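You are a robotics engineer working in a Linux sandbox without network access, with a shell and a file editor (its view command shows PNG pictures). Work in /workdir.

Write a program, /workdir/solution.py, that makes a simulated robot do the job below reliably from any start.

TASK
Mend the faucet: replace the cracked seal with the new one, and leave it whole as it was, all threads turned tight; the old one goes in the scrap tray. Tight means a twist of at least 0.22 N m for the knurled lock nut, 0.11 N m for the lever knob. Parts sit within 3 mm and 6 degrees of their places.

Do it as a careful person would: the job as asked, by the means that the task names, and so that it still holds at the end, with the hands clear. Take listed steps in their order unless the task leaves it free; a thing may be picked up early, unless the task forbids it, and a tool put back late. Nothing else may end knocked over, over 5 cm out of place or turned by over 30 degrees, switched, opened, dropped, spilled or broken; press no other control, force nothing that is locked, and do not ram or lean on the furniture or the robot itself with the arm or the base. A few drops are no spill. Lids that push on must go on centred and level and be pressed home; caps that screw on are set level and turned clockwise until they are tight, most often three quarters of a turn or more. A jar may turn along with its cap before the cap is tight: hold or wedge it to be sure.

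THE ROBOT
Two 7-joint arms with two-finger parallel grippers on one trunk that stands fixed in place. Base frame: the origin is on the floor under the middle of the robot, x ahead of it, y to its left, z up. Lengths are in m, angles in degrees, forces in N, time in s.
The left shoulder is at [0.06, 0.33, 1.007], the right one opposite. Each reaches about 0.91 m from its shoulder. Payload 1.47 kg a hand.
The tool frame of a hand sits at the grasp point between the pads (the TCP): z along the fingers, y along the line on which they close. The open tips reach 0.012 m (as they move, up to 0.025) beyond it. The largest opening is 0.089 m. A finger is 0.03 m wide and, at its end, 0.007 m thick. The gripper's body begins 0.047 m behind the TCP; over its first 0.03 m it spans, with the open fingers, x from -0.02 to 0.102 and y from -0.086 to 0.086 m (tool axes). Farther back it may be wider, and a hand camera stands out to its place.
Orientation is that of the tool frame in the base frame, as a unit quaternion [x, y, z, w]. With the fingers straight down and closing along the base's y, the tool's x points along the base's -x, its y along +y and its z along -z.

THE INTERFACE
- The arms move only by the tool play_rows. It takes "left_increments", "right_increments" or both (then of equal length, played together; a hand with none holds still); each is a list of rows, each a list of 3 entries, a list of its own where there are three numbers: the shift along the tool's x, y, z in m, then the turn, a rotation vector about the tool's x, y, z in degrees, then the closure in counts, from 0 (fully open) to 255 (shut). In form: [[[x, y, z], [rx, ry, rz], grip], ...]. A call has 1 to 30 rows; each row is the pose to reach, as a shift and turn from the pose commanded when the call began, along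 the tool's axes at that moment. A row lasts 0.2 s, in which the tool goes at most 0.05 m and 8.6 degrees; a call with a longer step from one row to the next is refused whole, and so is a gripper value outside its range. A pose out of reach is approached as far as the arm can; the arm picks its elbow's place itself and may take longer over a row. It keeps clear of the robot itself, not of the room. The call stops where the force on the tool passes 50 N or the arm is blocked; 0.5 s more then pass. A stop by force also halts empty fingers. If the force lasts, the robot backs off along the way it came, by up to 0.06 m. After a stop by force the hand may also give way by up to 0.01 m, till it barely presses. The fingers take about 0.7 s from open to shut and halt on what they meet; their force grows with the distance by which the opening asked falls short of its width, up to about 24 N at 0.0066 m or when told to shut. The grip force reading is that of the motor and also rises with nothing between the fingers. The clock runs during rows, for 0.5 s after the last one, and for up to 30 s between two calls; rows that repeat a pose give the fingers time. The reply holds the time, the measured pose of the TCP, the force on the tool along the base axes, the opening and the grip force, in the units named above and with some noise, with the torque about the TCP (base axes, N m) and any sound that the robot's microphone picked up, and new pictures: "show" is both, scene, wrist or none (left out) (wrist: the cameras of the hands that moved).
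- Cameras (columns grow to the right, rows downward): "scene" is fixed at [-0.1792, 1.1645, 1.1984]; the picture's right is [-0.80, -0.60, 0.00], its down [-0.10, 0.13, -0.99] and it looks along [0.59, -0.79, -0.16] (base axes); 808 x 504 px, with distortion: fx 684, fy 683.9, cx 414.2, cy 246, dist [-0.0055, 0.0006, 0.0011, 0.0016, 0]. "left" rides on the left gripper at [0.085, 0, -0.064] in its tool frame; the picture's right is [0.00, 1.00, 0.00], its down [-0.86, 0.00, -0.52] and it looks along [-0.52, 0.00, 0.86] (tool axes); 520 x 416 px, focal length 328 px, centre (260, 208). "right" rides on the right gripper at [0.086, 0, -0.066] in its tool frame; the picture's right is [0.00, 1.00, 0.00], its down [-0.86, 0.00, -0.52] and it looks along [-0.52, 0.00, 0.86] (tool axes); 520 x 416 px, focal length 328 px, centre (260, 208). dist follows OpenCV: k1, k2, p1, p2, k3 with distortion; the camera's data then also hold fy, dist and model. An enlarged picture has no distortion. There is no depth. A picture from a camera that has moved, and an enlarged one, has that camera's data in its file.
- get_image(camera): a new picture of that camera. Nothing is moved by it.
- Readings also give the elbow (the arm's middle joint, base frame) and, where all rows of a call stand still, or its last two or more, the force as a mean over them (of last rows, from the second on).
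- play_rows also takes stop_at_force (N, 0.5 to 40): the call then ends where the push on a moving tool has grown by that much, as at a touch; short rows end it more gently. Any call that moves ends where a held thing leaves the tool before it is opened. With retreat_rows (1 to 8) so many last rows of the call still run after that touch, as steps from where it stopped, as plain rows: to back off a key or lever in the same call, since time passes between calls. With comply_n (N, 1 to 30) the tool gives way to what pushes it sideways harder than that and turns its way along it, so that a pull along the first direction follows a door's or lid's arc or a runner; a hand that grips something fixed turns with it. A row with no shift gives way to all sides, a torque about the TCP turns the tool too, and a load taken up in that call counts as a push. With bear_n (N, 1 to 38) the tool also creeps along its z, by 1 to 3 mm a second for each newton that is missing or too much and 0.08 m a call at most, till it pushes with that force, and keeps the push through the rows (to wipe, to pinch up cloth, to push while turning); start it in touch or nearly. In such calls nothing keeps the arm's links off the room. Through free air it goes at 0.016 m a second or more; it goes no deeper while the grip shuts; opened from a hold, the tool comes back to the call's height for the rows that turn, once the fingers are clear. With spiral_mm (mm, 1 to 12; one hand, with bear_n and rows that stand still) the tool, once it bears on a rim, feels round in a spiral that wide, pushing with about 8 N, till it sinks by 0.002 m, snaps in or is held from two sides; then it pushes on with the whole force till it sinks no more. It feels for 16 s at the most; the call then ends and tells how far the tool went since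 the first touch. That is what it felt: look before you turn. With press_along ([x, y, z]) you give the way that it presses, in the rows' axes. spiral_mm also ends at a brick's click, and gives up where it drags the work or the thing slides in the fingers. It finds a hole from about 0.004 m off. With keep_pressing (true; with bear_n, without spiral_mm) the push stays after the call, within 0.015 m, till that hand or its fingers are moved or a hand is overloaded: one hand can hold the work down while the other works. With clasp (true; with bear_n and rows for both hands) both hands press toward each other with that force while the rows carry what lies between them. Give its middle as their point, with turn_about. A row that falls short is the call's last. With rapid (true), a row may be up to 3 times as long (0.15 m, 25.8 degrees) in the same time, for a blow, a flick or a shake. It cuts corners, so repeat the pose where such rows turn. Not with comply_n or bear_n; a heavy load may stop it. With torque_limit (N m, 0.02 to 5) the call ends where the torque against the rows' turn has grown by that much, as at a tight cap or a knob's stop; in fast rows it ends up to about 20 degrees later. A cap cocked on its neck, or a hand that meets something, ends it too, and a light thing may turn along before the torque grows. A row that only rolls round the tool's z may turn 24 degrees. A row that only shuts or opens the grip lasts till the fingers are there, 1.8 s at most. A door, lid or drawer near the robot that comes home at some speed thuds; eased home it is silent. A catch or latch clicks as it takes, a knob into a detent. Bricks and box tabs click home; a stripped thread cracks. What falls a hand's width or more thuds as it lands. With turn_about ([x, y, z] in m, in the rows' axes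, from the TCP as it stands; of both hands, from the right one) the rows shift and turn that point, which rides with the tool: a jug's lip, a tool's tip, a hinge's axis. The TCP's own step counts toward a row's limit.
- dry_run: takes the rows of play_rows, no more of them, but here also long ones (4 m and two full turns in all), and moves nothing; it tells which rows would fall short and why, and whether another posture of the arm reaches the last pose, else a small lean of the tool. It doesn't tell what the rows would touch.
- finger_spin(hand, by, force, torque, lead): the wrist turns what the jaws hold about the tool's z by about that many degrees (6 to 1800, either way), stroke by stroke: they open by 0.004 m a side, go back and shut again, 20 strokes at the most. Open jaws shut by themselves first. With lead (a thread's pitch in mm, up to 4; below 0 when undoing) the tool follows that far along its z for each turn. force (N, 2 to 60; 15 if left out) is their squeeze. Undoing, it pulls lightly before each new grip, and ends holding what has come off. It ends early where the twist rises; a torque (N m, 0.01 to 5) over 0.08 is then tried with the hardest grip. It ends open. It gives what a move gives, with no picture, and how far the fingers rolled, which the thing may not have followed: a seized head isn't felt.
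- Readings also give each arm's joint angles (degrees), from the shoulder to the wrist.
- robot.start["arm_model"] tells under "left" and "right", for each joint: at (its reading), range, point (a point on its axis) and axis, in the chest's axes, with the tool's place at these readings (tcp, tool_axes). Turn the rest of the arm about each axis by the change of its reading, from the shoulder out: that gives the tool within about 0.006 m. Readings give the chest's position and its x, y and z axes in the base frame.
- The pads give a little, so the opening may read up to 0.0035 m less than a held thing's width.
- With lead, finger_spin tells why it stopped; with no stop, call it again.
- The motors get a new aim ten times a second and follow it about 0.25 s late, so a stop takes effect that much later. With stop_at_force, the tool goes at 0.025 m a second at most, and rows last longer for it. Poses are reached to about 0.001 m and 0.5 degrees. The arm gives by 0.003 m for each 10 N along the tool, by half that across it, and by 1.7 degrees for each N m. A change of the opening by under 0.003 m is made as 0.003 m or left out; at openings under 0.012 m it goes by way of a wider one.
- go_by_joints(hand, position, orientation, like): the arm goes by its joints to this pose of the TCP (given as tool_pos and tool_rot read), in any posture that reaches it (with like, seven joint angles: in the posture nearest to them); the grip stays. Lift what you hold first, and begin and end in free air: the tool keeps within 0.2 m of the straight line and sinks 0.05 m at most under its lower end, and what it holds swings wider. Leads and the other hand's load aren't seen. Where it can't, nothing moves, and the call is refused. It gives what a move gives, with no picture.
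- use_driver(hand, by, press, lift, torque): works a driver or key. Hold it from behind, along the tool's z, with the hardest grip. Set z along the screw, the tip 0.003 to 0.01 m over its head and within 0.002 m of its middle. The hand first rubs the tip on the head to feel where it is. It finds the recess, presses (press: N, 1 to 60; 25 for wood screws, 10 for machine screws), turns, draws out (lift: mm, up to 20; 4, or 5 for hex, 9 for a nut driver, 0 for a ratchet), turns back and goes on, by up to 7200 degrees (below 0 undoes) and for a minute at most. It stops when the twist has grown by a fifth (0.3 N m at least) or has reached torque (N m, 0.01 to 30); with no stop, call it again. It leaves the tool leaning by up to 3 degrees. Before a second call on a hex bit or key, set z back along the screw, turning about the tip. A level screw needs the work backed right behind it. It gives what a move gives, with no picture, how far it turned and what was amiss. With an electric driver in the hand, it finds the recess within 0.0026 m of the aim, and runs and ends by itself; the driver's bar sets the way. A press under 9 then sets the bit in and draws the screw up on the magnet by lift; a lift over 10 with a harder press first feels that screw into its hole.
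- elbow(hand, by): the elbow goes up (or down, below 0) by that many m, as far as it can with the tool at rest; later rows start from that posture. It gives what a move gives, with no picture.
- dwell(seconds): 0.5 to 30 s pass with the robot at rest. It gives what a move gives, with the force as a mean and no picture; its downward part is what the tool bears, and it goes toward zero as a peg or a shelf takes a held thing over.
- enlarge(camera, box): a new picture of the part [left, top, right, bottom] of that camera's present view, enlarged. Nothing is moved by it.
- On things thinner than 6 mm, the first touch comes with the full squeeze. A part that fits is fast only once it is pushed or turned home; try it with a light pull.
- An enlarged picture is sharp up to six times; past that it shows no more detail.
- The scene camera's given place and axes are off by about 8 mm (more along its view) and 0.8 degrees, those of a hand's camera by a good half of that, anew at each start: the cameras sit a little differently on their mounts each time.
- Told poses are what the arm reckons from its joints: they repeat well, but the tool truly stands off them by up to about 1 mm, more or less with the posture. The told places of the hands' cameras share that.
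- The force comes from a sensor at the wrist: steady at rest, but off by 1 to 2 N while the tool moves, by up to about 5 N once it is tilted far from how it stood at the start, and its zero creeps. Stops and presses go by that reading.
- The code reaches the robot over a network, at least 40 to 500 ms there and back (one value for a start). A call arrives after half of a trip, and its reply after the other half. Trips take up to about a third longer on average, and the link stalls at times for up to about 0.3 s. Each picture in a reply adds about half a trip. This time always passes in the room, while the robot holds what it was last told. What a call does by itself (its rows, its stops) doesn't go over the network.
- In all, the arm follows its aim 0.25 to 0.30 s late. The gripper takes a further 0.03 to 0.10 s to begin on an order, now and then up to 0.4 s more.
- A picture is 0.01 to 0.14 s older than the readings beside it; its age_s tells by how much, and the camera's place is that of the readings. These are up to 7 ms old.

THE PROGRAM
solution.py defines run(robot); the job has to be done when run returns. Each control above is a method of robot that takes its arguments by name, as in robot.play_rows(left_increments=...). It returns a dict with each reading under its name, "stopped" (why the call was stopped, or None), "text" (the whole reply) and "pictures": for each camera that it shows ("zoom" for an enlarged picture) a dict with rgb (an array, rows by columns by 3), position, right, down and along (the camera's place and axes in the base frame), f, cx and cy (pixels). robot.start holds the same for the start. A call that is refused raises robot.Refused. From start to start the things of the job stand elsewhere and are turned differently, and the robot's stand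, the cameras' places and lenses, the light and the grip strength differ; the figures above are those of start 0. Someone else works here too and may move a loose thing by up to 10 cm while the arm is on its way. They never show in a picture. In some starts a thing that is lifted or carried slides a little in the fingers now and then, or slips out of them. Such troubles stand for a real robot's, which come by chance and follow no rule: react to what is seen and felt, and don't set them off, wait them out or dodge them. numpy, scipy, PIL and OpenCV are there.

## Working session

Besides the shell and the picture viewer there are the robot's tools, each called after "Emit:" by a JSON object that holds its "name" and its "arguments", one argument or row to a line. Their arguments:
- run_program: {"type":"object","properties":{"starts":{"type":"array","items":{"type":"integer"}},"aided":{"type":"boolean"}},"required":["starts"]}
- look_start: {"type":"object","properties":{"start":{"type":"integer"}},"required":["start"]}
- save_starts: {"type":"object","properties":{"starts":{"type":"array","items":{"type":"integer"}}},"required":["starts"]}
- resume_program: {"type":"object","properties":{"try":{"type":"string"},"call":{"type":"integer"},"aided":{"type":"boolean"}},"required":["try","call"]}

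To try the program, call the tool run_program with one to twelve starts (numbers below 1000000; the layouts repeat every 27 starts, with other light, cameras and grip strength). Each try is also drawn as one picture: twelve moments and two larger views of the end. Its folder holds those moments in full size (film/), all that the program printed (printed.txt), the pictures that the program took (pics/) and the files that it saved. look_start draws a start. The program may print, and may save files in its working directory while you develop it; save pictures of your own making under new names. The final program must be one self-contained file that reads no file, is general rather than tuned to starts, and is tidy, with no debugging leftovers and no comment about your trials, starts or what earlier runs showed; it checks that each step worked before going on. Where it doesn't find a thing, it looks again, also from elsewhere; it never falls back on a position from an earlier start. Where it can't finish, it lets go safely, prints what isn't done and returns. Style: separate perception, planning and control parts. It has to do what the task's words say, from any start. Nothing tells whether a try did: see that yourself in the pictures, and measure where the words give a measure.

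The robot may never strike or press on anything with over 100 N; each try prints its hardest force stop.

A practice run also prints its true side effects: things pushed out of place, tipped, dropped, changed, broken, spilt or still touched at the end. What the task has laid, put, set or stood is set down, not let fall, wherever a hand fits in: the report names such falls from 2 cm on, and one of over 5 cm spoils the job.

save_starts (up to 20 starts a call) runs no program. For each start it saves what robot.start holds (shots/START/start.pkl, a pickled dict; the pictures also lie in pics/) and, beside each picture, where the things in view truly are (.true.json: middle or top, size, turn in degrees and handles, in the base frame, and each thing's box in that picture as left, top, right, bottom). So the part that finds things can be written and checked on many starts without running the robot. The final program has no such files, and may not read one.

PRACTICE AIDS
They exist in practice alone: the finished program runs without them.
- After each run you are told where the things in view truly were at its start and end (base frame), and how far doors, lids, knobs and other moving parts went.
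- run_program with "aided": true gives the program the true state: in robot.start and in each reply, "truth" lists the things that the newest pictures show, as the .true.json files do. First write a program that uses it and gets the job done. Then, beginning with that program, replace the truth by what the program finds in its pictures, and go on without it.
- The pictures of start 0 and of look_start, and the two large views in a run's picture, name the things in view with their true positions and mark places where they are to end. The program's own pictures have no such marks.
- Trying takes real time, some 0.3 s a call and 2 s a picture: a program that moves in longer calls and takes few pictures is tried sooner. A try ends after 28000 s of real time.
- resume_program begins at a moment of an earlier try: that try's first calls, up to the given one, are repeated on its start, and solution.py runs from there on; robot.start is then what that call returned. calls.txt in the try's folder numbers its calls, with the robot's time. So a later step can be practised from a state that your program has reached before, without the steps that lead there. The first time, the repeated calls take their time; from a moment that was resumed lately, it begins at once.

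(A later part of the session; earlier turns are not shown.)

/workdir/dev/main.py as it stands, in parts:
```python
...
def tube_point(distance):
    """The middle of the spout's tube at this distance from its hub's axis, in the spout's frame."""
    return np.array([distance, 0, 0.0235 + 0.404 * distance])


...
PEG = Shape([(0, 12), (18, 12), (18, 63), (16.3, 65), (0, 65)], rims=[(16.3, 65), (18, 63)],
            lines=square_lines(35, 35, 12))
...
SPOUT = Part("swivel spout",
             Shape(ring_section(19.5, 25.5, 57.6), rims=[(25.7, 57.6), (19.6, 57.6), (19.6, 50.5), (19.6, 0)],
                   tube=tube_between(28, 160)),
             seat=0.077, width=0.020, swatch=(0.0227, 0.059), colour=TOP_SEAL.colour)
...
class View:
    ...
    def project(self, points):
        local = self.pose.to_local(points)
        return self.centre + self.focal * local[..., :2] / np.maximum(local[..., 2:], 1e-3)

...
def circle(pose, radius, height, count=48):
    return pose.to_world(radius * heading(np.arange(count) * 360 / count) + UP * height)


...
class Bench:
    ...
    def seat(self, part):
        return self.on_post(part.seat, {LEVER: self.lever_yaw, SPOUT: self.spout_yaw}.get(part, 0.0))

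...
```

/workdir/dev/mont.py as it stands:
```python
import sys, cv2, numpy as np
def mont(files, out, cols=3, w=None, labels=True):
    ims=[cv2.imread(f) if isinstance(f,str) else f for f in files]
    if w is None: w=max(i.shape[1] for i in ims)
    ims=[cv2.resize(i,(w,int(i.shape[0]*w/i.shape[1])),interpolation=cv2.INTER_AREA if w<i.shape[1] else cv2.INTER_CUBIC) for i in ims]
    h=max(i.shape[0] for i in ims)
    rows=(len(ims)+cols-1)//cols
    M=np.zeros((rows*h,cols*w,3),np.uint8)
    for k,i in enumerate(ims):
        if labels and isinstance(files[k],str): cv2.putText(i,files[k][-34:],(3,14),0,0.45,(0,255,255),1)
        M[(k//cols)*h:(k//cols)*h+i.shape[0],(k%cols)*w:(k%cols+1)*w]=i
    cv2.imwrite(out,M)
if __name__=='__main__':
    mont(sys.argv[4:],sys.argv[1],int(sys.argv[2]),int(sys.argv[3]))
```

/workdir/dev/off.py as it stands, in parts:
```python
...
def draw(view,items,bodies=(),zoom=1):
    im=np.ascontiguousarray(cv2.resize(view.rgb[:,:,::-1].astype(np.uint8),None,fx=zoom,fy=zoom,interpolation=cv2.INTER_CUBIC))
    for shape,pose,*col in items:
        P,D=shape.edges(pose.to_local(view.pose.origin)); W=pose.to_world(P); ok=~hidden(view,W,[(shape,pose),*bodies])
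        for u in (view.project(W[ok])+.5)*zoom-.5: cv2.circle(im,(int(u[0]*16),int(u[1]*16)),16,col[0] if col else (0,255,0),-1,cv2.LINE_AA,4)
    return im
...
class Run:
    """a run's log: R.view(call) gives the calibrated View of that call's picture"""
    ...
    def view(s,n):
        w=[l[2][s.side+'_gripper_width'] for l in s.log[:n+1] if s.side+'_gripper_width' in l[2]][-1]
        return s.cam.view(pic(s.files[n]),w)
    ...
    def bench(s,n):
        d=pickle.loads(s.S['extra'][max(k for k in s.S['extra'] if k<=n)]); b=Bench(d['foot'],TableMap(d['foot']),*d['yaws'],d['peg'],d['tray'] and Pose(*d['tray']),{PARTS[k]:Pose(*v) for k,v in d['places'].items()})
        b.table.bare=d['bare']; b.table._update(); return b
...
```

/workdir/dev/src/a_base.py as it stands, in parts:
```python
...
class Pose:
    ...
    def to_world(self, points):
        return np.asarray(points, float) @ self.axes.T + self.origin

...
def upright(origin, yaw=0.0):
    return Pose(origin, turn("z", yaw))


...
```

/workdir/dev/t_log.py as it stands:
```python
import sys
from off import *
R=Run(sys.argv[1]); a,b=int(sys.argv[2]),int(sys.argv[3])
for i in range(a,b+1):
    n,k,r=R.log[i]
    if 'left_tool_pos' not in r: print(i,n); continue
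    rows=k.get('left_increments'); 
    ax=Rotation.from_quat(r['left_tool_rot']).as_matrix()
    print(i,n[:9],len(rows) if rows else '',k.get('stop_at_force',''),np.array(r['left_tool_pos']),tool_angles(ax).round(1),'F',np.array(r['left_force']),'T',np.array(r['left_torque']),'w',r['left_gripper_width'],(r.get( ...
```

Emit:
{"name": "run_program", "arguments": {
  "starts": [27,28,29,30,31,32,33,8,10,11,13,39],
  "aided": true
}}

```text
start 27: the program ran to its end; ended at 1618 s after 705 calls; force stops 0; side effects: none; picture: runs/042_start27/film.png
truly, at the start (base frame, m): new seal middle [0.517, 0.151, 0.744], turned -81.0 degrees; swivel spout middle [0.641, 0.338, 0.868], turned -70.0 degrees; blue top seal middle [0.67, 0.26, 0.871], turned -90.0 degrees; glide ring middle [0.67, 0.26, 0.88], turned -90.0 degrees; dome cover middle [0.67, 0.26, 0.905], turned -90.0 degrees; faucet lever middle [0.67, 0.229, 0.923], turned -90.0 degrees; knurled lock nut middle [0.67, 0.26, 0.891], turned -90.0 degrees; lever knob middle [0.67, 0.26, 0.943], turned -90.0 degrees; cracked seal middle [0.67, 0.26, 0.812], turned -90.0 degrees; scrap tray top [0.692, 0.075, 0.743], turned 30.0 degrees
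truly, at the end (base frame, m): new seal middle [0.669, 0.261, 0.812], turned -11.0 degrees; swivel spout middle [0.641, 0.338, 0.868], turned -69.0 degrees; blue top seal middle [0.67, 0.259, 0.871], turned -90.0 degrees; glide ring middle [0.67, 0.259, 0.88], turned -91.0 degrees; dome cover middle [0.67, 0.26, 0.905], turned -90.0 degrees; faucet lever middle [0.67, 0.229, 0.923], turned -89.0 degrees; knurled lock nut middle [0.67, 0.26, 0.891], turned 12.0 degrees; lever knob middle [0.67, 0.26, 0.943], turned -145.0 degrees; cracked seal middle [0.683, 0.071, 0.748], turned -113.0 degrees; scrap tray top [0.693, 0.075, 0.743], turned 30.0 degrees; scrap tray middle [0.693, 0.075, 0.754], turned 30.0 degrees; faucet leaflet middle [0.969, 0.131, 0.873], turned -79.0 degrees; cabinet floor panel middle [0.605, -0.472, 0.749], turned -90.0 degrees
The faucet is mended.
calls 705 pics 72 sim 1617.9 real 2503 cpu 19

start 28: the program ran to its end; ended at 1504 s after 682 calls; force stops 0; side effects: none; picture: runs/042_start28/film.png
truly, at the start (base frame, m): new seal middle [0.626, -0.004, 0.744], turned 81.0 degrees; swivel spout middle [0.641, 0.238, 0.868], turned -70.0 degrees; blue top seal middle [0.67, 0.16, 0.871], turned -90.0 degrees; glide ring middle [0.67, 0.16, 0.88], turned -90.0 degrees; dome cover middle [0.67, 0.16, 0.905], turned -90.0 degrees; faucet lever middle [0.67, 0.129, 0.923], turned -90.0 degrees; knurled lock nut middle [0.67, 0.16, 0.891], turned -90.0 degrees; lever knob middle [0.67, 0.16, 0.943], turned -90.0 degrees; cracked seal middle [0.67, 0.16, 0.812], turned -90.0 degrees; scrap tray top [0.645, -0.125, 0.743], turned -90.0 degrees
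truly, at the end (base frame, m): new seal middle [0.669, 0.16, 0.812], turned 150.0 degrees; swivel spout middle [0.641, 0.238, 0.868], turned -70.0 degrees; blue top seal middle [0.67, 0.159, 0.871], turned -91.0 degrees; glide ring middle [0.67, 0.159, 0.88], turned -88.0 degrees; dome cover middle [0.671, 0.16, 0.905], turned -90.0 degrees; faucet lever middle [0.67, 0.128, 0.923], turned -90.0 degrees; knurled lock nut middle [0.67, 0.16, 0.891], turned 43.0 degrees; lever knob middle [0.67, 0.16, 0.943], turned -154.0 degrees; cracked seal middle [0.638, -0.125, 0.748], turned -134.0 degrees; scrap tray top [0.645, -0.125, 0.743], turned -90.0 degrees; cabinet floor panel middle [0.605, -0.572, 0.749], turned -90.0 degrees; faucet leaflet middle [0.938, -0.012, 0.873], turned -73.0 degrees; scrap tray middle [0.645, -0.125, 0.754], turned -90.0 degrees; leg socket middle [0.51, -0.347, 0.762], turned 0.0 degrees
The faucet is mended.
calls 682 pics 72 sim 1503.9 real 2227 cpu 19

start 29: the program ran to its end; ended at 1391 s after 693 calls; force stops 0; side effects: none; picture: runs/042_start29/film.png
truly, at the start (base frame, m): new seal middle [0.627, 0.015, 0.744], turned -108.0 degrees; swivel spout middle [0.568, 0.198, 0.868], turned -25.0 degrees; blue top seal middle [0.643, 0.163, 0.871], turned -45.0 degrees; glide ring middle [0.643, 0.163, 0.88], turned -45.0 degrees; dome cover middle [0.644, 0.162, 0.905], turned -45.0 degrees; faucet lever middle [0.666, 0.14, 0.923], turned -45.0 degrees; knurled lock nut middle [0.644, 0.162, 0.891], turned -45.0 degrees; lever knob middle [0.644, 0.162, 0.943], turned -45.0 degrees; cracked seal middle [0.644, 0.162, 0.812], turned -45.0 degrees; scrap tray top [0.827, -0.057, 0.743], turned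 -45.0 degrees
truly, at the end (base frame, m): new seal middle [0.643, 0.163, 0.812], turned -11.0 degrees; swivel spout middle [0.569, 0.199, 0.868], turned -26.0 degrees; blue top seal middle [0.644, 0.162, 0.871], turned -46.0 degrees; glide ring middle [0.644, 0.162, 0.88], turned -46.0 degrees; dome cover middle [0.643, 0.163, 0.905], turned -46.0 degrees; faucet lever middle [0.665, 0.14, 0.923], turned -46.0 degrees; knurled lock nut middle [0.644, 0.162, 0.891], turned 104.0 degrees; lever knob middle [0.644, 0.162, 0.943], turned -106.0 degrees; cracked seal middle [0.82, -0.055, 0.748], turned -101.0 degrees; scrap tray top [0.827, -0.057, 0.743], turned -45.0 degrees; faucet leaflet middle [0.91, 0.271, 0.873], turned -54.0 degrees; scrap tray middle [0.827, -0.057, 0.754], turned -45.0 degrees
The faucet is mended.
calls 693 pics 73 sim 1391.2 real 2205 cpu 19

start 30: the program ran to its end; ended at 1497 s after 766 calls; force stops 0; side effects: none; picture: runs/042_start30/film.png
truly, at the start (base frame, m): new seal middle [0.676, -0.149, 0.744], turned 161.0 degrees; swivel spout middle [0.568, 0.127, 0.868], turned -25.0 degrees; blue top seal middle [0.643, 0.092, 0.871], turned -45.0 degrees; glide ring middle [0.643, 0.092, 0.88], turned -45.0 degrees; dome cover middle [0.643, 0.092, 0.905], turned -45.0 degrees; faucet lever middle [0.666, 0.07, 0.923], turned -45.0 degrees; knurled lock nut middle [0.643, 0.092, 0.891], turned -45.0 degrees; lever knob middle [0.643, 0.092, 0.943], turned -45.0 degrees; cracked seal middle [0.643, 0.092, 0.812], turned -45.0 degrees; scrap tray top [0.766, -0.036, 0.743], turned 162.0 degrees
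truly, at the end (base frame, m): new seal middle [0.643, 0.091, 0.812], turned -154.0 degrees; swivel spout middle [0.568, 0.127, 0.868], turned -25.0 degrees; blue top seal middle [0.644, 0.091, 0.871], turned -46.0 degrees; glide ring middle [0.644, 0.092, 0.88], turned -47.0 degrees; dome cover middle [0.644, 0.092, 0.905], turned -51.0 degrees; faucet lever middle [0.666, 0.07, 0.923], turned -45.0 degrees; knurled lock nut middle [0.643, 0.092, 0.891], turned 66.0 degrees; lever knob middle [0.643, 0.092, 0.943], turned 78.0 degrees; cracked seal middle [0.756, -0.034, 0.748], turned -89.0 degrees; scrap tray top [0.766, -0.036, 0.743], turned 162.0 degrees; scrap tray middle [0.766, -0.036, 0.754], turned 162.0 degrees; faucet leaflet middle [0.952, 0.139, 0.873], turned -45.0 degrees
The faucet is mended.
calls 766 pics 78 sim 1496.6 real 2297 cpu 21

start 31: the program ran to its end; ended at 1510 s after 708 calls; force stops 0; side effects: none; picture: runs/042_start31/film.png
truly, at the start (base frame, m): new seal middle [0.733, -0.009, 0.744], turned 0.0 degrees; swivel spout middle [0.641, 0.288, 0.868], turned -70.0 degrees; blue top seal middle [0.67, 0.21, 0.871], turned -90.0 degrees; glide ring middle [0.67, 0.21, 0.88], turned -90.0 degrees; dome cover middle [0.67, 0.21, 0.905], turned -90.0 degrees; faucet lever middle [0.67, 0.179, 0.923], turned -90.0 degrees; knurled lock nut middle [0.67, 0.21, 0.891], turned -90.0 degrees; lever knob middle [0.67, 0.21, 0.943], turned -90.0 degrees; cracked seal middle [0.67, 0.21, 0.812], turned -90.0 degrees; scrap tray top [0.557, 0.014, 0.743], turned -149.0 degrees
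truly, at the end (base frame, m): new seal middle [0.669, 0.21, 0.813], turned 10.0 degrees; swivel spout middle [0.643, 0.288, 0.868], turned -71.0 degrees; blue top seal middle [0.67, 0.209, 0.871], turned -91.0 degrees; glide ring middle [0.67, 0.209, 0.88], turned -76.0 degrees; dome cover middle [0.67, 0.21, 0.905], turned -121.0 degrees; faucet lever middle [0.671, 0.179, 0.923], turned -89.0 degrees; knurled lock nut middle [0.67, 0.21, 0.891], turned 19.0 degrees; lever knob middle [0.67, 0.21, 0.943], turned -151.0 degrees; cracked seal middle [0.55, 0.01, 0.748], turned -102.0 degrees; scrap tray top [0.557, 0.013, 0.743], turned -149.0 degrees; scrap tray middle [0.557, 0.013, 0.754], turned -149.0 degrees; faucet leaflet middle [0.925, 0.05, 0.873], turned -104.0 degrees; cabinet floor panel middle [0.605, -0.522, 0.749], turned -90.0 degrees; cabinet leg middle [0.655, -0.742, 0.787], turned -90.0 degrees
The faucet is mended.
calls 708 pics 77 sim 1509.5 real 2220 cpu 20

start 32: the program ran to its end; ended at 1358 s after 668 calls; force stops 0; side effects: none; picture: runs/042_start32/film.png
truly, at the start (base frame, m): new seal middle [0.489, 0.139, 0.744], turned -39.0 degrees; swivel spout middle [0.641, 0.188, 0.868], turned -70.0 degrees; blue top seal middle [0.67, 0.11, 0.871], turned -90.0 degrees; glide ring middle [0.67, 0.11, 0.88], turned -90.0 degrees; dome cover middle [0.67, 0.11, 0.905], turned -90.0 degrees; faucet lever middle [0.67, 0.079, 0.923], turned -90.0 degrees; knurled lock nut middle [0.67, 0.11, 0.891], turned -90.0 degrees; lever knob middle [0.67, 0.11, 0.943], turned -90.0 degrees; cracked seal middle [0.67, 0.11, 0.812], turned -90.0 degrees; scrap tray top [0.645, -0.175, 0.743], turned -90.0 degrees
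truly, at the end (base frame, m): swivel spout middle [0.642, 0.188, 0.868], turned -70.0 degrees; glide ring middle [0.67, 0.109, 0.88], turned -90.0 degrees; dome cover middle [0.67, 0.11, 0.905], turned -90.0 degrees; faucet lever middle [0.67, 0.078, 0.923], turned -90.0 degrees; knurled lock nut middle [0.67, 0.11, 0.891], turned -141.0 degrees; lever knob middle [0.67, 0.11, 0.943], turned -150.0 degrees; cracked seal middle [0.637, -0.171, 0.748], turned -134.0 degrees; scrap tray top [0.645, -0.175, 0.743], turned -90.0 degrees; leg socket middle [0.51, -0.397, 0.762], turned 0.0 degrees; cabinet floor panel middle [0.605, -0.622, 0.749], turned -90.0 degrees; scrap tray middle [0.645, -0.175, 0.754], turned -90.0 degrees
The faucet is mended.
calls 668 pics 72 sim 1358.1 real 2077 cpu 19

start 33: the program ran to its end; ended at 1589 s after 840 calls; force stops 0; side effects: none; picture: runs/042_start33/film.png
truly, at the start (base frame, m): new seal middle [0.603, 0.048, 0.744], turned -57.0 degrees; swivel spout middle [0.641, 0.238, 0.868], turned -70.0 degrees; blue top seal middle [0.67, 0.16, 0.871], turned -90.0 degrees; glide ring middle [0.67, 0.16, 0.88], turned -90.0 degrees; dome cover middle [0.67, 0.16, 0.905], turned -90.0 degrees; faucet lever middle [0.67, 0.129, 0.923], turned -90.0 degrees; knurled lock nut middle [0.67, 0.16, 0.891], turned -90.0 degrees; lever knob middle [0.67, 0.16, 0.943], turned -90.0 degrees; cracked seal middle [0.67, 0.16, 0.812], turned -90.0 degrees; scrap tray top [0.612, -0.07, 0.743], turned -13.0 degrees
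truly, at the end (base frame, m): new seal middle [0.67, 0.16, 0.812], turned 99.0 degrees; swivel spout middle [0.643, 0.239, 0.868], turned -72.0 degrees; blue top seal middle [0.67, 0.16, 0.871], turned -92.0 degrees; glide ring middle [0.67, 0.159, 0.88], turned -90.0 degrees; dome cover middle [0.67, 0.16, 0.905], turned -90.0 degrees; faucet lever middle [0.67, 0.129, 0.923], turned -90.0 degrees; knurled lock nut middle [0.67, 0.16, 0.891], turned 5.0 degrees; lever knob middle [0.67, 0.16, 0.943], turned -151.0 degrees; cracked seal middle [0.608, -0.076, 0.748], turned -74.0 degrees; scrap tray top [0.612, -0.07, 0.743], turned -13.0 degrees; scrap tray middle [0.612, -0.07, 0.754], turned -13.0 degrees; cabinet floor panel middle [0.605, -0.572, 0.749], turned -90.0 degrees; faucet leaflet middle [0.922, -0.03, 0.873], turned -93.0 degrees; leg socket middle [0.51, -0.347, 0.762], turned 0.0 degrees
The faucet is mended.
calls 840 pics 80 sim 1588.6 real 2506 cpu 21

start 8: the program ran to its end; ended at 1565 s after 775 calls; force stops 0; side effects: none; picture: runs/042_start8/film.png
truly, at the start (base frame, m): new seal middle [0.71, -0.048, 0.744], turned -90.0 degrees; swivel spout middle [0.641, 0.238, 0.868], turned -70.0 degrees; blue top seal middle [0.67, 0.16, 0.871], turned -90.0 degrees; glide ring middle [0.67, 0.16, 0.88], turned -90.0 degrees; dome cover middle [0.67, 0.16, 0.905], turned -90.0 degrees; faucet lever middle [0.67, 0.129, 0.923], turned -90.0 degrees; knurled lock nut middle [0.67, 0.16, 0.891], turned -90.0 degrees; lever knob middle [0.67, 0.16, 0.943], turned -90.0 degrees; cracked seal middle [0.67, 0.16, 0.812], turned -90.0 degrees; scrap tray top [0.594, -0.009, 0.743], turned 15.0 degrees
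truly, at the end (base frame, m): new seal middle [0.67, 0.16, 0.812], turned -60.0 degrees; swivel spout middle [0.642, 0.238, 0.868], turned -71.0 degrees; blue top seal middle [0.67, 0.16, 0.871], turned -90.0 degrees; glide ring middle [0.67, 0.159, 0.88], turned -90.0 degrees; dome cover middle [0.67, 0.159, 0.905], turned -84.0 degrees; faucet lever middle [0.669, 0.129, 0.923], turned -91.0 degrees; knurled lock nut middle [0.67, 0.16, 0.891], turned 44.0 degrees; lever knob middle [0.67, 0.16, 0.943], turned -152.0 degrees; cracked seal middle [0.585, -0.013, 0.748], turned -112.0 degrees; scrap tray top [0.594, -0.009, 0.743], turned 15.0 degrees; scrap tray middle [0.594, -0.009, 0.754], turned 15.0 degrees; cabinet floor panel middle [0.605, -0.572, 0.749], turned -90.0 degrees; leg socket middle [0.51, -0.347, 0.762], turned 0.0 degrees
The faucet is mended.
calls 775 pics 87 sim 1565.3 real 2260 cpu 23

start 10: the program ran to its end; ended at 849 s after 457 calls; force stops 0; side effects: none; picture: runs/042_start10/film.png
truly, at the start (base frame, m): new seal middle [0.485, 0.031, 0.744], turned 54.0 degrees; swivel spout middle [0.641, 0.188, 0.868], turned -70.0 degrees; blue top seal middle [0.67, 0.11, 0.871], turned -90.0 degrees; glide ring middle [0.67, 0.11, 0.88], turned -90.0 degrees; dome cover middle [0.67, 0.11, 0.905], turned -90.0 degrees; faucet lever middle [0.67, 0.079, 0.923], turned -90.0 degrees; knurled lock nut middle [0.67, 0.11, 0.891], turned -90.0 degrees; lever knob middle [0.67, 0.11, 0.943], turned -90.0 degrees; cracked seal middle [0.67, 0.11, 0.812], turned -90.0 degrees; scrap tray top [0.691, -0.057, 0.743], turned -16.0 degrees
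truly, at the end (base frame, m): new seal middle [0.485, 0.031, 0.744], turned 54.0 degrees; swivel spout middle [0.738, 0.344, 0.834], turned -73.0 degrees; blue top seal middle [0.761, 0.271, 0.847], turned -95.0 degrees; glide ring middle [0.534, 0.358, 0.744], turned -65.0 degrees; dome cover middle [0.678, 0.358, 0.747], turned -67.0 degrees; faucet lever middle [0.552, -0.084, 0.751], turned -55.0 degrees; knurled lock nut middle [0.503, 0.213, 0.746], turned 165.0 degrees; lever knob middle [0.518, 0.117, 0.75], turned 175.0 degrees; cracked seal middle [0.67, 0.11, 0.812], turned -89.0 degrees; scrap tray top [0.691, -0.057, 0.743], turned -16.0 degrees; leg socket middle [0.51, -0.397, 0.762], turned 0.0 degrees; cabinet floor panel middle [0.605, -0.622, 0.749], turned -90.0 degrees
Stopped: the spout does not go on. Not done: set the spout and its top seal on the peg; put the cracked seal in the scrap tray; fit the new seal; put back the spout and its top seal; put back the glide ring; put back the knurled lock nut; put back the dome cover; put back the faucet lever; put back the lever knob; take the hand clear.
calls 457 pics 52 sim 849.1 real 1454 cpu 16

start 11: the program ran to its end; ended at 1358 s after 645 calls; force stops 0; side effects: none; picture: runs/042_start11/film.png
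truly, at the start (base frame, m): new seal middle [0.654, 0.322, 0.744], turned -169.0 degrees; swivel spout middle [0.641, 0.288, 0.868], turned -70.0 degrees; blue top seal middle [0.67, 0.21, 0.871], turned -90.0 degrees; glide ring middle [0.67, 0.21, 0.88], turned -90.0 degrees; dome cover middle [0.67, 0.21, 0.905], turned -90.0 degrees; faucet lever middle [0.67, 0.179, 0.923], turned -90.0 degrees; knurled lock nut middle [0.67, 0.21, 0.891], turned -90.0 degrees; lever knob middle [0.67, 0.21, 0.943], turned -90.0 degrees; cracked seal middle [0.67, 0.21, 0.812], turned -90.0 degrees; scrap tray top [0.581, 0.002, 0.743], turned -148.0 degrees
truly, at the end (base frame, m): new seal middle [0.669, 0.21, 0.812], turned 146.0 degrees; swivel spout middle [0.641, 0.288, 0.868], turned -70.0 degrees; blue top seal middle [0.67, 0.209, 0.871], turned -90.0 degrees; glide ring middle [0.67, 0.209, 0.88], turned -88.0 degrees; dome cover middle [0.669, 0.21, 0.905], turned -94.0 degrees; faucet lever middle [0.784, 0.216, 0.75], turned -67.0 degrees; knurled lock nut middle [0.67, 0.21, 0.891], turned -11.0 degrees; lever knob middle [0.519, 0.185, 0.75], turned 174.0 degrees; cracked seal middle [0.573, -0.002, 0.748], turned -114.0 degrees; scrap tray top [0.581, 0.002, 0.743], turned -148.0 degrees; scrap tray middle [0.581, 0.002, 0.754], turned -148.0 degrees; faucet leaflet middle [0.933, -0.022, 0.873], turned -74.0 degrees; cabinet floor panel middle [0.605, -0.522, 0.749], turned -90.0 degrees
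Stopped: the hand cannot get at the faucet lever. Not done: put back the faucet lever; put back the lever knob; take the hand clear.
calls 645 pics 67 sim 1358.3 real 2091 cpu 18

start 13: the program ran to its end; ended at 1435 s after 706 calls; force stops 0; side effects: none; picture: runs/042_start13/film.png
truly, at the start (base frame, m): new seal middle [0.579, 0.13, 0.744], turned 75.0 degrees; swivel spout middle [0.568, 0.269, 0.868], turned -25.0 degrees; blue top seal middle [0.644, 0.233, 0.871], turned -45.0 degrees; glide ring middle [0.644, 0.233, 0.88], turned -45.0 degrees; dome cover middle [0.644, 0.233, 0.905], turned -45.0 degrees; faucet lever middle [0.666, 0.211, 0.923], turned -45.0 degrees; knurled lock nut middle [0.644, 0.233, 0.891], turned -45.0 degrees; lever knob middle [0.644, 0.233, 0.943], turned -45.0 degrees; cracked seal middle [0.644, 0.233, 0.812], turned -45.0 degrees; scrap tray top [0.827, 0.014, 0.743], turned -45.0 degrees
truly, at the end (base frame, m): new seal middle [0.643, 0.233, 0.812], turned 110.0 degrees; swivel spout middle [0.569, 0.27, 0.868], turned -27.0 degrees; blue top seal middle [0.644, 0.232, 0.871], turned -50.0 degrees; glide ring middle [0.644, 0.233, 0.88], turned -46.0 degrees; dome cover middle [0.644, 0.233, 0.905], turned -44.0 degrees; faucet lever middle [0.666, 0.211, 0.923], turned -45.0 degrees; knurled lock nut middle [0.644, 0.233, 0.891], turned 80.0 degrees; lever knob middle [0.644, 0.233, 0.943], turned -105.0 degrees; cracked seal middle [0.82, 0.013, 0.748], turned -88.0 degrees; scrap tray top [0.828, 0.012, 0.743], turned -45.0 degrees
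The faucet is mended.
calls 706 pics 86 sim 1435.3 real 2233 cpu 29

start 39: the program ran to its end; ended at 1574 s after 764 calls; force stops 0; side effects: none; picture: runs/042_start39/film.png
truly, at the start (base frame, m): new seal middle [0.728, -0.046, 0.744], turned 178.0 degrees; swivel spout middle [0.641, 0.188, 0.868], turned -70.0 degrees; blue top seal middle [0.67, 0.11, 0.871], turned -90.0 degrees; glide ring middle [0.67, 0.11, 0.88], turned -90.0 degrees; dome cover middle [0.67, 0.11, 0.905], turned -90.0 degrees; faucet lever middle [0.67, 0.079, 0.923], turned -90.0 degrees; knurled lock nut middle [0.67, 0.11, 0.891], turned -90.0 degrees; lever knob middle [0.67, 0.11, 0.943], turned -90.0 degrees; cracked seal middle [0.67, 0.11, 0.812], turned -90.0 degrees; scrap tray top [0.573, -0.082, 0.743], turned 80.0 degrees
truly, at the end (base frame, m): new seal middle [0.669, 0.111, 0.812], turned -150.0 degrees; swivel spout middle [0.641, 0.188, 0.868], turned -70.0 degrees; blue top seal middle [0.67, 0.11, 0.871], turned -92.0 degrees; glide ring middle [0.67, 0.11, 0.88], turned 179.0 degrees; dome cover middle [0.671, 0.11, 0.905], turned -105.0 degrees; faucet lever middle [0.494, 0.176, 0.751], turned -136.0 degrees; knurled lock nut middle [0.67, 0.11, 0.891], turned 21.0 degrees; lever knob middle [0.518, 0.102, 0.75], turned 168.0 degrees; cracked seal middle [0.565, -0.085, 0.748], turned -124.0 degrees; scrap tray top [0.573, -0.082, 0.743], turned 80.0 degrees; scrap tray middle [0.573, -0.082, 0.754], turned 80.0 degrees; leg socket middle [0.51, -0.397, 0.762], turned 0.0 degrees; cabinet floor panel middle [0.605, -0.622, 0.749], turned -90.0 degrees
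Stopped: the faucet lever cannot be brought to the faucet. Not done: put back the faucet lever; put back the lever knob; take the hand clear.
calls 764 pics 81 sim 1573.9 real 2463 cpu 23
```

```bash
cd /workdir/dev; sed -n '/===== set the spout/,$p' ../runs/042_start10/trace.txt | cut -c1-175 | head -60
```

```text
[297 608s] ===== set the spout and its top seal on the peg
[305 623s] at [0.7443 0.3253 0.8738] [-71.1  26.1  -0.3] [ -2.1  44.6  -7.6  71.7  35.   63.2 -94.3]
[306 623s] peg <[0.7665 0.2588 0.7401] yaw -90.8 lean 0.0> 0.3834
[313 635s] at [0.6472 0.1765 0.9383] [-70.4  25.9   0. ] [ 11.2  19.7  -3.8 101.4  31.8  50.9 -81.3]
[314 635s] spout <[0.6706 0.1109 0.8171] yaw 110.1 lean 0.0> 0.607
[317 642s] grip swivel spout 0.0205 28.7 [ 0.5 -0.7  0.2]
      TRUE swivel spout [0.641 0.189 0.866] yaw -70.0 tilt 1
[318 642s] held swivel spout [0.0398 0.0003 0.0768] change [0.6103 0.2856 0.2194] [-0.   0.2 -0. ] 0.4521 world <[0.6709 0.1106 0.818 ] yaw 110.2 lean 0.4>
      TRUE swivel spout [0.641 0.19  1.007] yaw -70.0 tilt 1
      TRUE blue top seal [0.67  0.111 1.013] yaw -90.0 tilt 1
      TRUE cracked seal [0.67  0.11  0.812] yaw -89.0 tilt 0
[321 651s] held swivel spout [0.0403 0.0003 0.076 ] change [-0.1531 -0.0183  0.8841] [0.  1.3 0. ] 0.6133 world <[0.6705 0.1111 0.9602] yaw 110.1 lean 1.7>
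[326 662s] at [0.7444 0.3236 0.8774] [-70.6  24.5  -0. ] [ -1.2  44.   -8.   71.9  33.6  62.9 -92.6]
      TRUE swivel spout [0.739 0.337 0.875] yaw -71.0 tilt 0
      TRUE blue top seal [0.767 0.258 0.878] yaw -91.0 tilt 0
[327 662s] held swivel spout [0.0403 0.0002 0.0761] change [-0.012  -0.0852 -0.0531] [-0.  0. -0.] 0.6461 world <[0.7668 0.2592 0.8249] yaw 109.4 lean 0.0>
      TRUE swivel spout [0.738 0.336 0.858] yaw -71.0 tilt 1
      TRUE blue top seal [0.766 0.257 0.86 ] yaw -91.0 tilt 1
[330 666s] held swivel spout [0.0404 0.0002 0.0762] change [-0.1355  0.0331 -0.0933] [ 0.   0.1 -0. ] 0.694 world <[0.7667 0.259  0.8067] yaw 109.5 lean 0.5>
[332 670s] enter spout 0.002369 [0. 0. 0.] [ 0.1  1.2 -2. ]
      TRUE swivel spout [0.738 0.337 0.856] yaw -71.0 tilt 1
      TRUE blue top seal [0.766 0.258 0.859] yaw -91.0 tilt 1
[333 670s] held swivel spout [0.0407 0.0003 0.0762] change [-0.2991  0.067   0.152 ] [0.  0.4 0. ] 0.6943 world <[0.7664 0.2597 0.8056] yaw 109.5 lean 0.2>
[336 675s] enter spout 0.002194 [0.7 0.  0. ] [ 0.2  0.7 -2.6]
      TRUE swivel spout [0.739 0.337 0.856] yaw -71.0 tilt 1
      TRUE blue top seal [0.767 0.258 0.858] yaw -91.0 tilt 1
[337 675s] held swivel spout [0.0407 0.0002 0.0762] change [-0.0066 -0.0678  0.026 ] [0. 0. 0.] 0.6969 world <[0.7668 0.2596 0.8053] yaw 109.5 lean 0.5>
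[341 682s] enter spout 0.003593 [-0.7  0.   0. ] [ 0.6  1.5 -2.4]
      TRUE swivel spout [0.739 0.335 0.858] yaw -71.0 tilt 1
      TRUE blue top seal [0.766 0.256 0.86 ] yaw -92.0 tilt 1
[342 682s] held swivel spout [0.0407 0.0002 0.0761] change [0.002  0.0169 0.0499] [ 0.  0. -0.] 0.6927 world <[0.7657 0.2584 0.8067] yaw 108.9 lean 0.5>
[345 687s] enter spout 0.003071 [0.  0.7 0. ] [ 1.1  0.9 -1.7]
      TRUE swivel spout [0.738 0.336 0.857] yaw -71.0 tilt 1
      TRUE blue top seal [0.766 0.257 0.859] yaw -91.0 tilt 1
[346 687s] held swivel spout [0.0408 0.0002 0.0761] change [-0.0219  0.0169  0.0281] [-0.  0. -0.] 0.6987 world <[0.7662 0.2589 0.8062] yaw 109.6 lean 0.3>
[350 694s] enter spout 0.00288 [-0.  -0.7  0. ] [-0.7  2.1 -1.4]
      TRUE swivel spout [0.739 0.336 0.857] yaw -71.0 tilt 1
      TRUE blue top seal [0.767 0.257 0.859] yaw -92.0 tilt 1
[351 694s] held swivel spout [0.0408 0.0003 0.0761] change [-0.0438  0.0339  0.0562] [-0.  0. -0.] 0.6934 world <[0.7667 0.2589 0.806 ] yaw 109.2 lean 0.4>
[355 701s] enter spout 0.00183 [1.4 0.  0. ] [ 0.3  0.8 -2.6]
      TRUE swivel spout [0.739 0.338 0.858] yaw -71.0 tilt 1
      TRUE blue top seal [0.767 0.259 0.86 ] yaw -91.0 tilt 1
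[359 706s] held swivel spout [0.0409 0.0002 0.0761] change [-0.0286 -0.0508  0.0541] [0. 0. 0.] 0.6917 world <[0.7665 0.2607 0.8072] yaw 109.4 lean 0.4>
[361 710s] enter spout 0.0036 [-1.4  0.   0. ] [ 0.3  1.1 -2.1]
      TRUE swivel spout [0.739 0.335 0.858] yaw -71.0 tilt 1
      TRUE blue top seal [0.767 0.256 0.86 ] yaw -91.0 tilt 1
[362 710s] held swivel spout [0.0409 0.0003 0.076 ] change [-0.0134  0.0507  0.0521] [-0.  0. -0.] 0.6945 world <[0.767  0.2585 0.8067] yaw 109.5 lean 0.8>
[365 715s] enter spout 0.002813 [0.  1.4 0. ] [ 2.7  1.9 -0.8]
      TRUE swivel spout [0.737 0.336 0.857] yaw -71.0 tilt 1
      TRUE blue top seal [0.765 0.257 0.859] yaw -91.0 tilt 1
[366 715s] held swivel spout [0.041  0.0003 0.076 ] change [-0.0355 -0.0169  0.0803] [-0.   0.1  0. ] 0.6906 world <[0.7657 0.2591 0.806 ] yaw 109.4 lean 0.4>
[369 720s] enter spout 0.003785 [-0.  -1.4  0. ] [ 0.7  1.3 -2. ]
      TRUE swivel spout [0.74  0.336 0.857] yaw -71.0 tilt 1
      TRUE blue top seal [0.767 0.257 0.86 ] yaw -91.0 tilt 1
[370 720s] held swivel spout [0.041  0.0003 0.076 ] change [-0.      0.0169 -0.    ] [-0. -0.  0.] 0.6947 world <[0.7672 0.2586 0.8068] yaw 109.3 lean 0.4>
[374 727s] enter spout 0.001555 [0.9899 0.9899 0.    ] [ 0.7  1.1 -2.1]
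      TRUE swivel spout [0.738 0.338 0.858] yaw -71.0 tilt 1
      TRUE blue top seal [0.765 0.258 0.86 ] yaw -91.0 tilt 1
[377 730s] held swivel spout [0.0411 0.0002 0.0759] change [-0.0509 -0.0339  0.0827] [-0.   0.1 -0. ] 0.6834 world <[0.7655 0.2605 0.8068] yaw 109.3 lean 0.4>
[379 734s] enter spout 0.002876 [-0.9899 -0.9899  0.    ] [ 0.2  1.2 -2.2]
```

```bash
cd /workdir/dev; grep -n "lever <\|park faucet lever\|TRUE faucet lever" ../runs/042_start11/trace.txt | cut -c1-175; sed -n '/===== put back the faucet lever/,$p' ../runs/042_start11/trace.txt | cut -c1-175; echo; sed -n '/===== put back the faucet lever/,$p' ../runs/042_start39/trace.txt | cut -c1-175 | head -60
```

```text
6:      TRUE faucet lever [0.67  0.179 0.923] yaw -90.0 tilt 0
56:      TRUE faucet lever [0.784 0.216 0.75 ] yaw -67.0 tilt 179
57:[154 312s] park faucet lever <[0.6784 0.4587 0.7413] yaw 11.7 lean 0.0> 0.104
58:[155 314s] dropped faucet lever <[0.6737 0.3001 0.9715] yaw -53.5 lean 0.1>
60:[160 323s] lying faucet lever <[0.7735 0.2469 0.7413] yaw -69.3 lean 0.0> 0.5623 True [-0.678  -0.0762  0.1508]
61:[161 323s] lying faucet lever <[0.7733 0.2471 0.7413] yaw -69.6 lean 0.0> 0.4712 True [-0.6721 -0.0818  0.1295]
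[643 1354s] ===== put back the faucet lever

[630 1344s] ===== put back the faucet lever
[635 1354s] at [0.6772 0.357  0.8276] [ 3.3 -0.  -0.2] [-0.1 36.9 -3.1 88.7  2.5 54.5 -0.8]
[636 1354s] lying faucet lever <[0.677  0.3572 0.7406] yaw 3.1 lean 0.0> 0.5262 True [-0.4626 -0.1283 -0.0738]
[639 1362s] table touch -0.09877 True
[641 1364s] grip faucet lever 0.0386 27.7 [ 0.1 -0.2  0.6]
[642 1364s] held faucet lever [0.0009 0.0004 0.0267] change [ 0.8032 -0.4456 -0.0207] [ 0.   0.3 -0. ] 0.6028 world <[0.6778 0.3571 0.7404] yaw 3.1 lean 0.3>
      TRUE faucet lever [0.709 0.359 0.801] yaw 3.0 tilt 0
[644 1366s] held faucet lever [0.001  0.0003 0.0266] change [ 0.8679 -0.3385 -0.0001] [ 0.   0.2 -0. ] 0.5724 world <[0.6783 0.3569 0.7905] yaw 3.1 lean 0.3>
      STOP[645] stopped in row 6 (left hand): the held thing left the tool; the commanded pose is now the measured one
[652 1383s] at [0.6696 0.1104 0.9813] [-91.2   0.2  -0.2] [ 10.5  38.9  15.8  60.7  -9.7  81.6 -66.8]
[653 1385s] dropped faucet lever <[0.677  0.3567 0.8803] yaw 3.1 lean 0.2>
[658 1394s] at [0.6482 0.381  0.968 ] [-42.7  30.9  -0.1] [-22.2  12.   11.  109.8  33.   44.6 -75.6]
      TRUE faucet lever [0.684 0.342 0.751] yaw 48.0 tilt 0
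[659 1394s] lying faucet lever <[0.663  0.3186 0.7406] yaw 48.4 lean 0.0> 0.4535 True [-0.5346 -0.1483 -0.1162]
[660 1394s] lying faucet lever <[0.663  0.3184 0.7406] yaw 47.9 lean 0.0> 0.576 True [-0.5347 -0.1453 -0.0878]
[664 1405s] at [0.6627 0.3186 0.8271] [47.9 -0.2 -0.1] [ 2.6 34.1 -1.9 93.2  1.6 52.8 48. ]
[665 1405s] lying faucet lever <[0.663  0.3182 0.7406] yaw 47.9 lean 0.0> 0.566 True [-0.4311 -0.1184 -0.1976]
[669 1412s] table touch 27.1 True
[676 1422s] at [0.6635 0.318  0.8275] [47.9  0.3 -0.2] [ 3.1 34.  -2.3 93.4  1.5 52.3 48.1]
      TRUE new seal [0.669 0.111 0.812] yaw -150.0 tilt 0
[677 1422s] lying faucet lever <[0.6628 0.3185 0.7406] yaw 47.9 lean 0.0> 0.5635 True [-0.434  -0.1219 -0.2398]
[681 1429s] table touch 25.9 True
[689 1440s] at [0.6622 0.3187 0.8266] [47.8  0.   0.1] [ 3.2 34.1 -2.6 93.3  1.7 52.7 47.9]
[690 1440s] lying faucet lever <[0.6629 0.3183 0.7406] yaw 47.9 lean 0.0> 0.5636 True [-0.4331 -0.1227 -0.2308]
[694 1446s] table touch 27.1 True
[701 1456s] at [0.6626 0.3181 0.8272] [47.8  0.   0.1] [ 3.5 34.2 -2.9 93.2  1.9 52.8 47.8]
[702 1456s] lying faucet lever <[0.6629 0.3182 0.7406] yaw 47.9 lean 0.0> 0.5604 True [-0.4327 -0.1226 -0.2302]
[705 1462s] table touch 24.3 True
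[713 1473s] at [0.6625 0.3186 0.8271] [47.9  0.3  0.1] [ 3.8 34.  -3.2 93.5  1.9 52.4 47.8]
[714 1473s] lying faucet lever <[0.663  0.3184 0.7406] yaw 47.9 lean 0.0> 0.5641 True [-0.4321 -0.1208 -0.2246]
[717 1478s] table touch 24.3 True
[724 1488s] at [0.663  0.3186 0.8275] [48.3 -0.3 -0. ] [ 3.7 34.2 -3.3 93.1  2.5 52.9 47.8]
[725 1488s] lying faucet lever <[0.6628 0.3183 0.7406] yaw 47.8 lean 0.0> 0.5595 True [-0.4286 -0.1209 -0.1874]
[729 1495s] table touch 27 True
[740 1519s] at [0.665  0.321  0.8316] [-132.3   34.7    0.3] [ -12.3   64.4   10.6   42.1   13.4  100.  -138.5]
[741 1519s] lying faucet lever <[0.6629 0.3184 0.7406] yaw 47.6 lean 0.0> 0.6302 True [-0.4165 -0.1188 -0.6041]
[744 1527s] table touch -0.2814 True
[747 1531s] grip faucet lever 0.0382 28 [0.1 0.  0.9]
[748 1531s] held faucet lever [-0.0158  0.0004  0.0262] change [0.256  0.3674 1.2106] [-0.   0.1 -0. ] 0.5793 world <[0.6627 0.3189 0.7415] yaw 47.6 lean 0.1>
[755 1553s] at [0.5156 0.1962 0.8471] [44.  35.1  0.1] [-70.4 -56.2  98.9 135.8  41.6  31.7  46.3]
      TRUE faucet lever [0.494 0.176 0.823] yaw -136.0 tilt 4
[756 1553s] park faucet lever <[0.5175 0.1977 0.7406] yaw -136.2 lean 0.0> 0.1
[758 1558s] down [-0.4788  0.0947  1.6183]
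      TRUE faucet lever [0.494 0.176 0.751] yaw -136.0 tilt 0
[761 1561s] lying faucet lever <[0.5167 0.1977 0.7406] yaw -136.1 lean 0.0> 0.5823 True [-0.379  -0.1291 -1.0607]
```

```bash
cd /workdir/dev; for s in 27 28 29 30 31 32 33 8 10 11 13 39; do echo "== $s"; grep -h "STOP\|dropped\|SOUND" ../runs/042_start$s/trace.txt | cut -c1-130; done; grep -h "] peg" ../runs/04[02]_start*/trace.txt | wc -l; for f in ../runs/04[02]_start*/trace.txt; do echo $(echo $f | cut -d/ -f3) $(grep -h "] peg" $f | cut -d']' -f2-) tries $(sed -n '/===== set the spout/,/===== put the cr/p' $f | grep -c "enter spout") $(sed -n '/===== set the spout/,/===== put the cr/p' $f | grep "TRUE blue" | tail -1 | cut -c25-) post $(sed -n '/===== put back the spout/,/===== put back the glide/p' $f | grep -c "enter spout"); done
```

```text
== 27
      STOP[541] the twist at the wrist rose to the torque asked for
      STOP[684] the twist at the wrist rose to the torque asked for
== 28
      STOP[550] the twist at the wrist rose to the torque asked for
      STOP[666] the twist at the wrist rose to the torque asked for
== 29
      STOP[369] stopped in row 8 (left hand): the held thing left the tool; the commanded pose is now the measured one
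      STOP[556] the twist at the wrist rose to the torque asked for
      STOP[675] the twist at the wrist rose to the torque asked for
== 30
      STOP[590] the twist at the wrist rose to the torque asked for
      STOP[750] the twist at the wrist rose to the torque asked for
== 31
      STOP[571] the twist at the wrist rose to the torque asked for
      STOP[683] the twist at the wrist rose to the torque asked for
== 32
      STOP[542] the twist at the wrist rose to the torque asked for
      STOP[653] the twist at the wrist rose to the torque asked for
== 33
      STOP[676] the twist at the wrist rose to the torque asked for
      STOP[822] the twist at the wrist rose to the torque asked for
== 8
      STOP[174] stopped in row 10 (left hand): the held thing left the tool; the commanded pose is now the measured one
      SOUND ['heard: thud']
[181 326s] dropped dome cover <[0.5183 0.247  0.9835] yaw -40.0 lean 0.4>
      STOP[446] stopped in row 9 (left hand): the held thing left the tool; the commanded pose is now the measured one
      SOUND ['heard: thud']
[452 801s] dropped new seal <[0.6143 0.3275 0.9501] yaw -0.3 lean 0.0>
      STOP[613] the twist at the wrist rose to the torque asked for
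      STOP[651] stopped in row 7 (left hand): the held thing left the tool; the commanded pose is now the measured one
      SOUND ['heard: thud']
[658 1260s] dropped dome cover <[0.5191 0.2494 0.9076] yaw -39.8 lean 0.4>
      STOP[758] the twist at the wrist rose to the torque asked for
== 10
== 11
      STOP[149] stopped in row 9 (left hand): the held thing left the tool; the commanded pose is now the measured one
      SOUND ['heard: thud']
[155 314s] dropped faucet lever <[0.6737 0.3001 0.9715] yaw -53.5 lean 0.1>
      STOP[591] the twist at the wrist rose to the torque asked for
== 13
      STOP[577] the twist at the wrist rose to the torque asked for
      STOP[688] the twist at the wrist rose to the torque asked for
== 39
      STOP[579] the twist at the wrist rose to the torque asked for
      STOP[645] stopped in row 6 (left hand): the held thing left the tool; the commanded pose is now the measured one
[653 1385s] dropped faucet lever <[0.677  0.3567 0.8803] yaw 3.1 lean 0.2>
24
040_start0 peg <[0.7648 0.41 0.7404] yaw -89.9 lean 0.0> 0.4341 tries 2 [0.765 0.41 0.807] yaw -40.0 tilt 1 post 1
040_start1 peg <[0.7652 0.3104 0.7402] yaw -89.8 lean 0.0> 0.454 tries 1 [0.765 0.31 0.807] yaw -91.0 tilt 1 post 1
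040_start10 peg <[0.7659 0.2628 0.74 ] yaw -90.4 lean 0.0> 0.3949 tries 1 [0.765 0.26 0.807] yaw -101.0 tilt 2 post 0
040_start11 peg <[0.766 0.3619 0.7413] yaw -90.2 lean 0.0> 0.4126 tries 2 [0.765 0.36 0.807] yaw -93.0 tilt 1 post 0
040_start12 peg <[0.7646 0.2614 0.7409] yaw -90.2 lean 0.0> 0.4244 tries 1 [0.765 0.261 0.807] yaw -101.0 tilt 2 post 1
040_start13 peg <[0.6055 0.4066 0.7406] yaw -45.0 lean 0.0> 0.4996 tries 1 [0.605 0.407 0.807] yaw -115.0 tilt 1 post 6
040_start2 peg <[0.6037 0.3357 0.7406] yaw -44.3 lean 0.0> 0.5657 tries 1 [0.605 0.336 0.807] yaw 26.0 tilt 1 post 1
040_start4 peg <[0.765 0.359 0.7405] yaw -89.8 lean 0.0> 0.4326 tries 1 [0.765 0.36 0.807] yaw -91.0 tilt 1 post 1
040_start5 peg <[0.7652 0.2609 0.7407] yaw -90.2 lean 0.0> 0.3986 tries 1 [0.765 0.261 0.807] yaw -100.0 tilt 2 post 1
040_start7 peg <[0.7657 0.2087 0.7403] yaw -90.2 lean 0.0> 0.442 tries 6 [0.765 0.21 0.807] yaw -101.0 tilt 2 post 1
040_start8 peg <[0.7648 0.3098 0.7398] yaw -89.9 lean 0.0> 0.4108 tries 1 [0.765 0.31 0.807] yaw -89.0 tilt 1 post 0
040_start9 peg <[0.7664 0.4088 0.7417] yaw -90.1 lean 0.0> 0.4674 tries 1 [0.765 0.41 0.807] yaw -40.0 tilt 1 post 1
042_start10 peg <[0.7665 0.2588 0.7401] yaw -90.8 lean 0.0> 0.3834 tries 26 [0.766 0.256 0.861] yaw -92.0 tilt 1 post 0
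042_start11 peg <[0.766 0.3619 0.7413] yaw -89.8 lean 0.0> 0.4342 tries 4 [0.765 0.36 0.807] yaw -91.0 tilt 1 post 1
042_start13 peg <[0.6054 0.4069 0.7407] yaw -45.1 lean 0.0> 0.5104 tries 1 [0.605 0.407 0.807] yaw -105.0 tilt 1 post 1
042_start27 peg <[0.7648 0.4103 0.7407] yaw -89.9 lean 0.0> 0.4376 tries 1 [0.765 0.41 0.807] yaw -40.0 tilt 1 post 1
042_start28 peg <[0.7647 0.31 0.7401] yaw -90.1 lean 0.0> 0.4833 tries 1 [0.765 0.31 0.807] yaw -90.0 tilt 1 post 1
042_start29 peg <[0.6042 0.3358 0.7404] yaw -45.2 lean 0.0> 0.5713 tries 1 [0.604 0.336 0.807] yaw -76.0 tilt 2 post 1
042_start30 peg <[0.6044 0.2638 0.7409] yaw -45.0 lean 0.0> 0.453 tries 2 [0.604 0.265 0.807] yaw 14.0 tilt 2 post 2
042_start31 peg <[0.7652 0.3601 0.7404] yaw -90.0 lean 0.0> 0.4545 tries 1 [0.765 0.36 0.807] yaw -91.0 tilt 1 post 2
042_start32 peg <[0.7646 0.2611 0.7404] yaw -90.1 lean 0.0> 0.376 tries 1 [0.765 0.26 0.807] yaw -100.0 tilt 2 post 1
042_start33 peg <[0.7653 0.3118 0.7399] yaw -89.6 lean 0.0> 0.4618 tries 2 [0.765 0.31 0.807] yaw -93.0 tilt 1 post 1
042_start39 peg <[0.7646 0.2608 0.7406] yaw -90.2 lean 0.0> 0.4545 tries 1 [0.765 0.26 0.807] yaw -100.0 tilt 2 post 1
042_start8 peg <[0.7655 0.3095 0.74 ] yaw -90.0 lean 0.0> 0.4042 tries 1 [0.765 0.31 0.807] yaw -89.0 tilt 1 post 1
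```

```bash
cd /workdir/dev; python3 t_log.py 042_start39 666 671 | cut -c1-220; ls ../runs/042_start39/film | head -20
```

```text
666 play_rows 2  [0.6632 0.3186 0.8273] [47.9 -0.2 -0.1] F [0.1 0.1 0.8] T [-0.02  0.01  0.  ] w 0.0519 
667 play_rows 3  [0.664  0.318  0.7926] [48.  -0.4 -0.1] F [2.7 1.3 2.3] T [-0.16  0.29  0.01] w 0.0519 
668 play_rows 3  [0.6636 0.3183 0.7916] [47.9 -0.5 -0. ] F [1.5 1.3 1.4] T [-0.14  0.14 -0.02] w 0.0519 
669 play_rows 17 2.5 [0.6637 0.319  0.7899] [47.8 -0.3 -0. ] F [1.1 1.4 0. ] T [-0.1   0.04 -0.04] w 0.0519 stopped in row 2 (
670 play_rows 2  [0.6636 0.3185 0.7904] [47.8 -0.3 -0. ] F [ 1.4  2.2 -0.4] T [-0.15  0.06 -0.07] w 0.0519 
671 play_rows 3  [0.6624 0.3171 0.8283] [47.9  0.   0.1] F [0.1 0.  0.5] T [-0.01  0.01  0.  ] w 0.0519 
00_0s.png
01_56s.png
02_105s.png
03_148s.png
04_229s.png
05_351s.png
06_537s.png
07_707s.png
08_872s.png
09_1026s.png
10_1330s.png
11_1574s.png
```

```bash
cd /workdir/dev; python3 - <<'E'
from off import *
R=Run('042_start39'); v=R.view(659); b=R.bench(659)
im=draw(v,[(SPOUT.shape,b.seat(SPOUT))],zoom=1.5)
for d in (.16,.18,.2):
    p=v.project(b.seat(SPOUT).to_world(tube_point(d)))*1.5; cv2.circle(im,tuple(int(x) for x in p),3,(0,0,255),-1)
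cv2.imwrite('a.png',im)
R=Run('042_start10'); v=R.view(306); b=R.bench(306)
cv2.imwrite('b.png',draw(v,[(PEG,upright([0.7665,0.2588,0.7401],-90.8)),(PEG,upright([0.765,0.261,0.7401],-90),(0,0,255))],zoom=1.5))
print(v.pose.origin, v.rgb.shape)
E
python3 mont.py m.png 2 800 a.png b.png ../runs/042_start39/film/11_1574s.png ../runs/042_start11/film/11_*.png
```

```text
[0.7594 0.2832 0.9686] (416, 520, 3)
```

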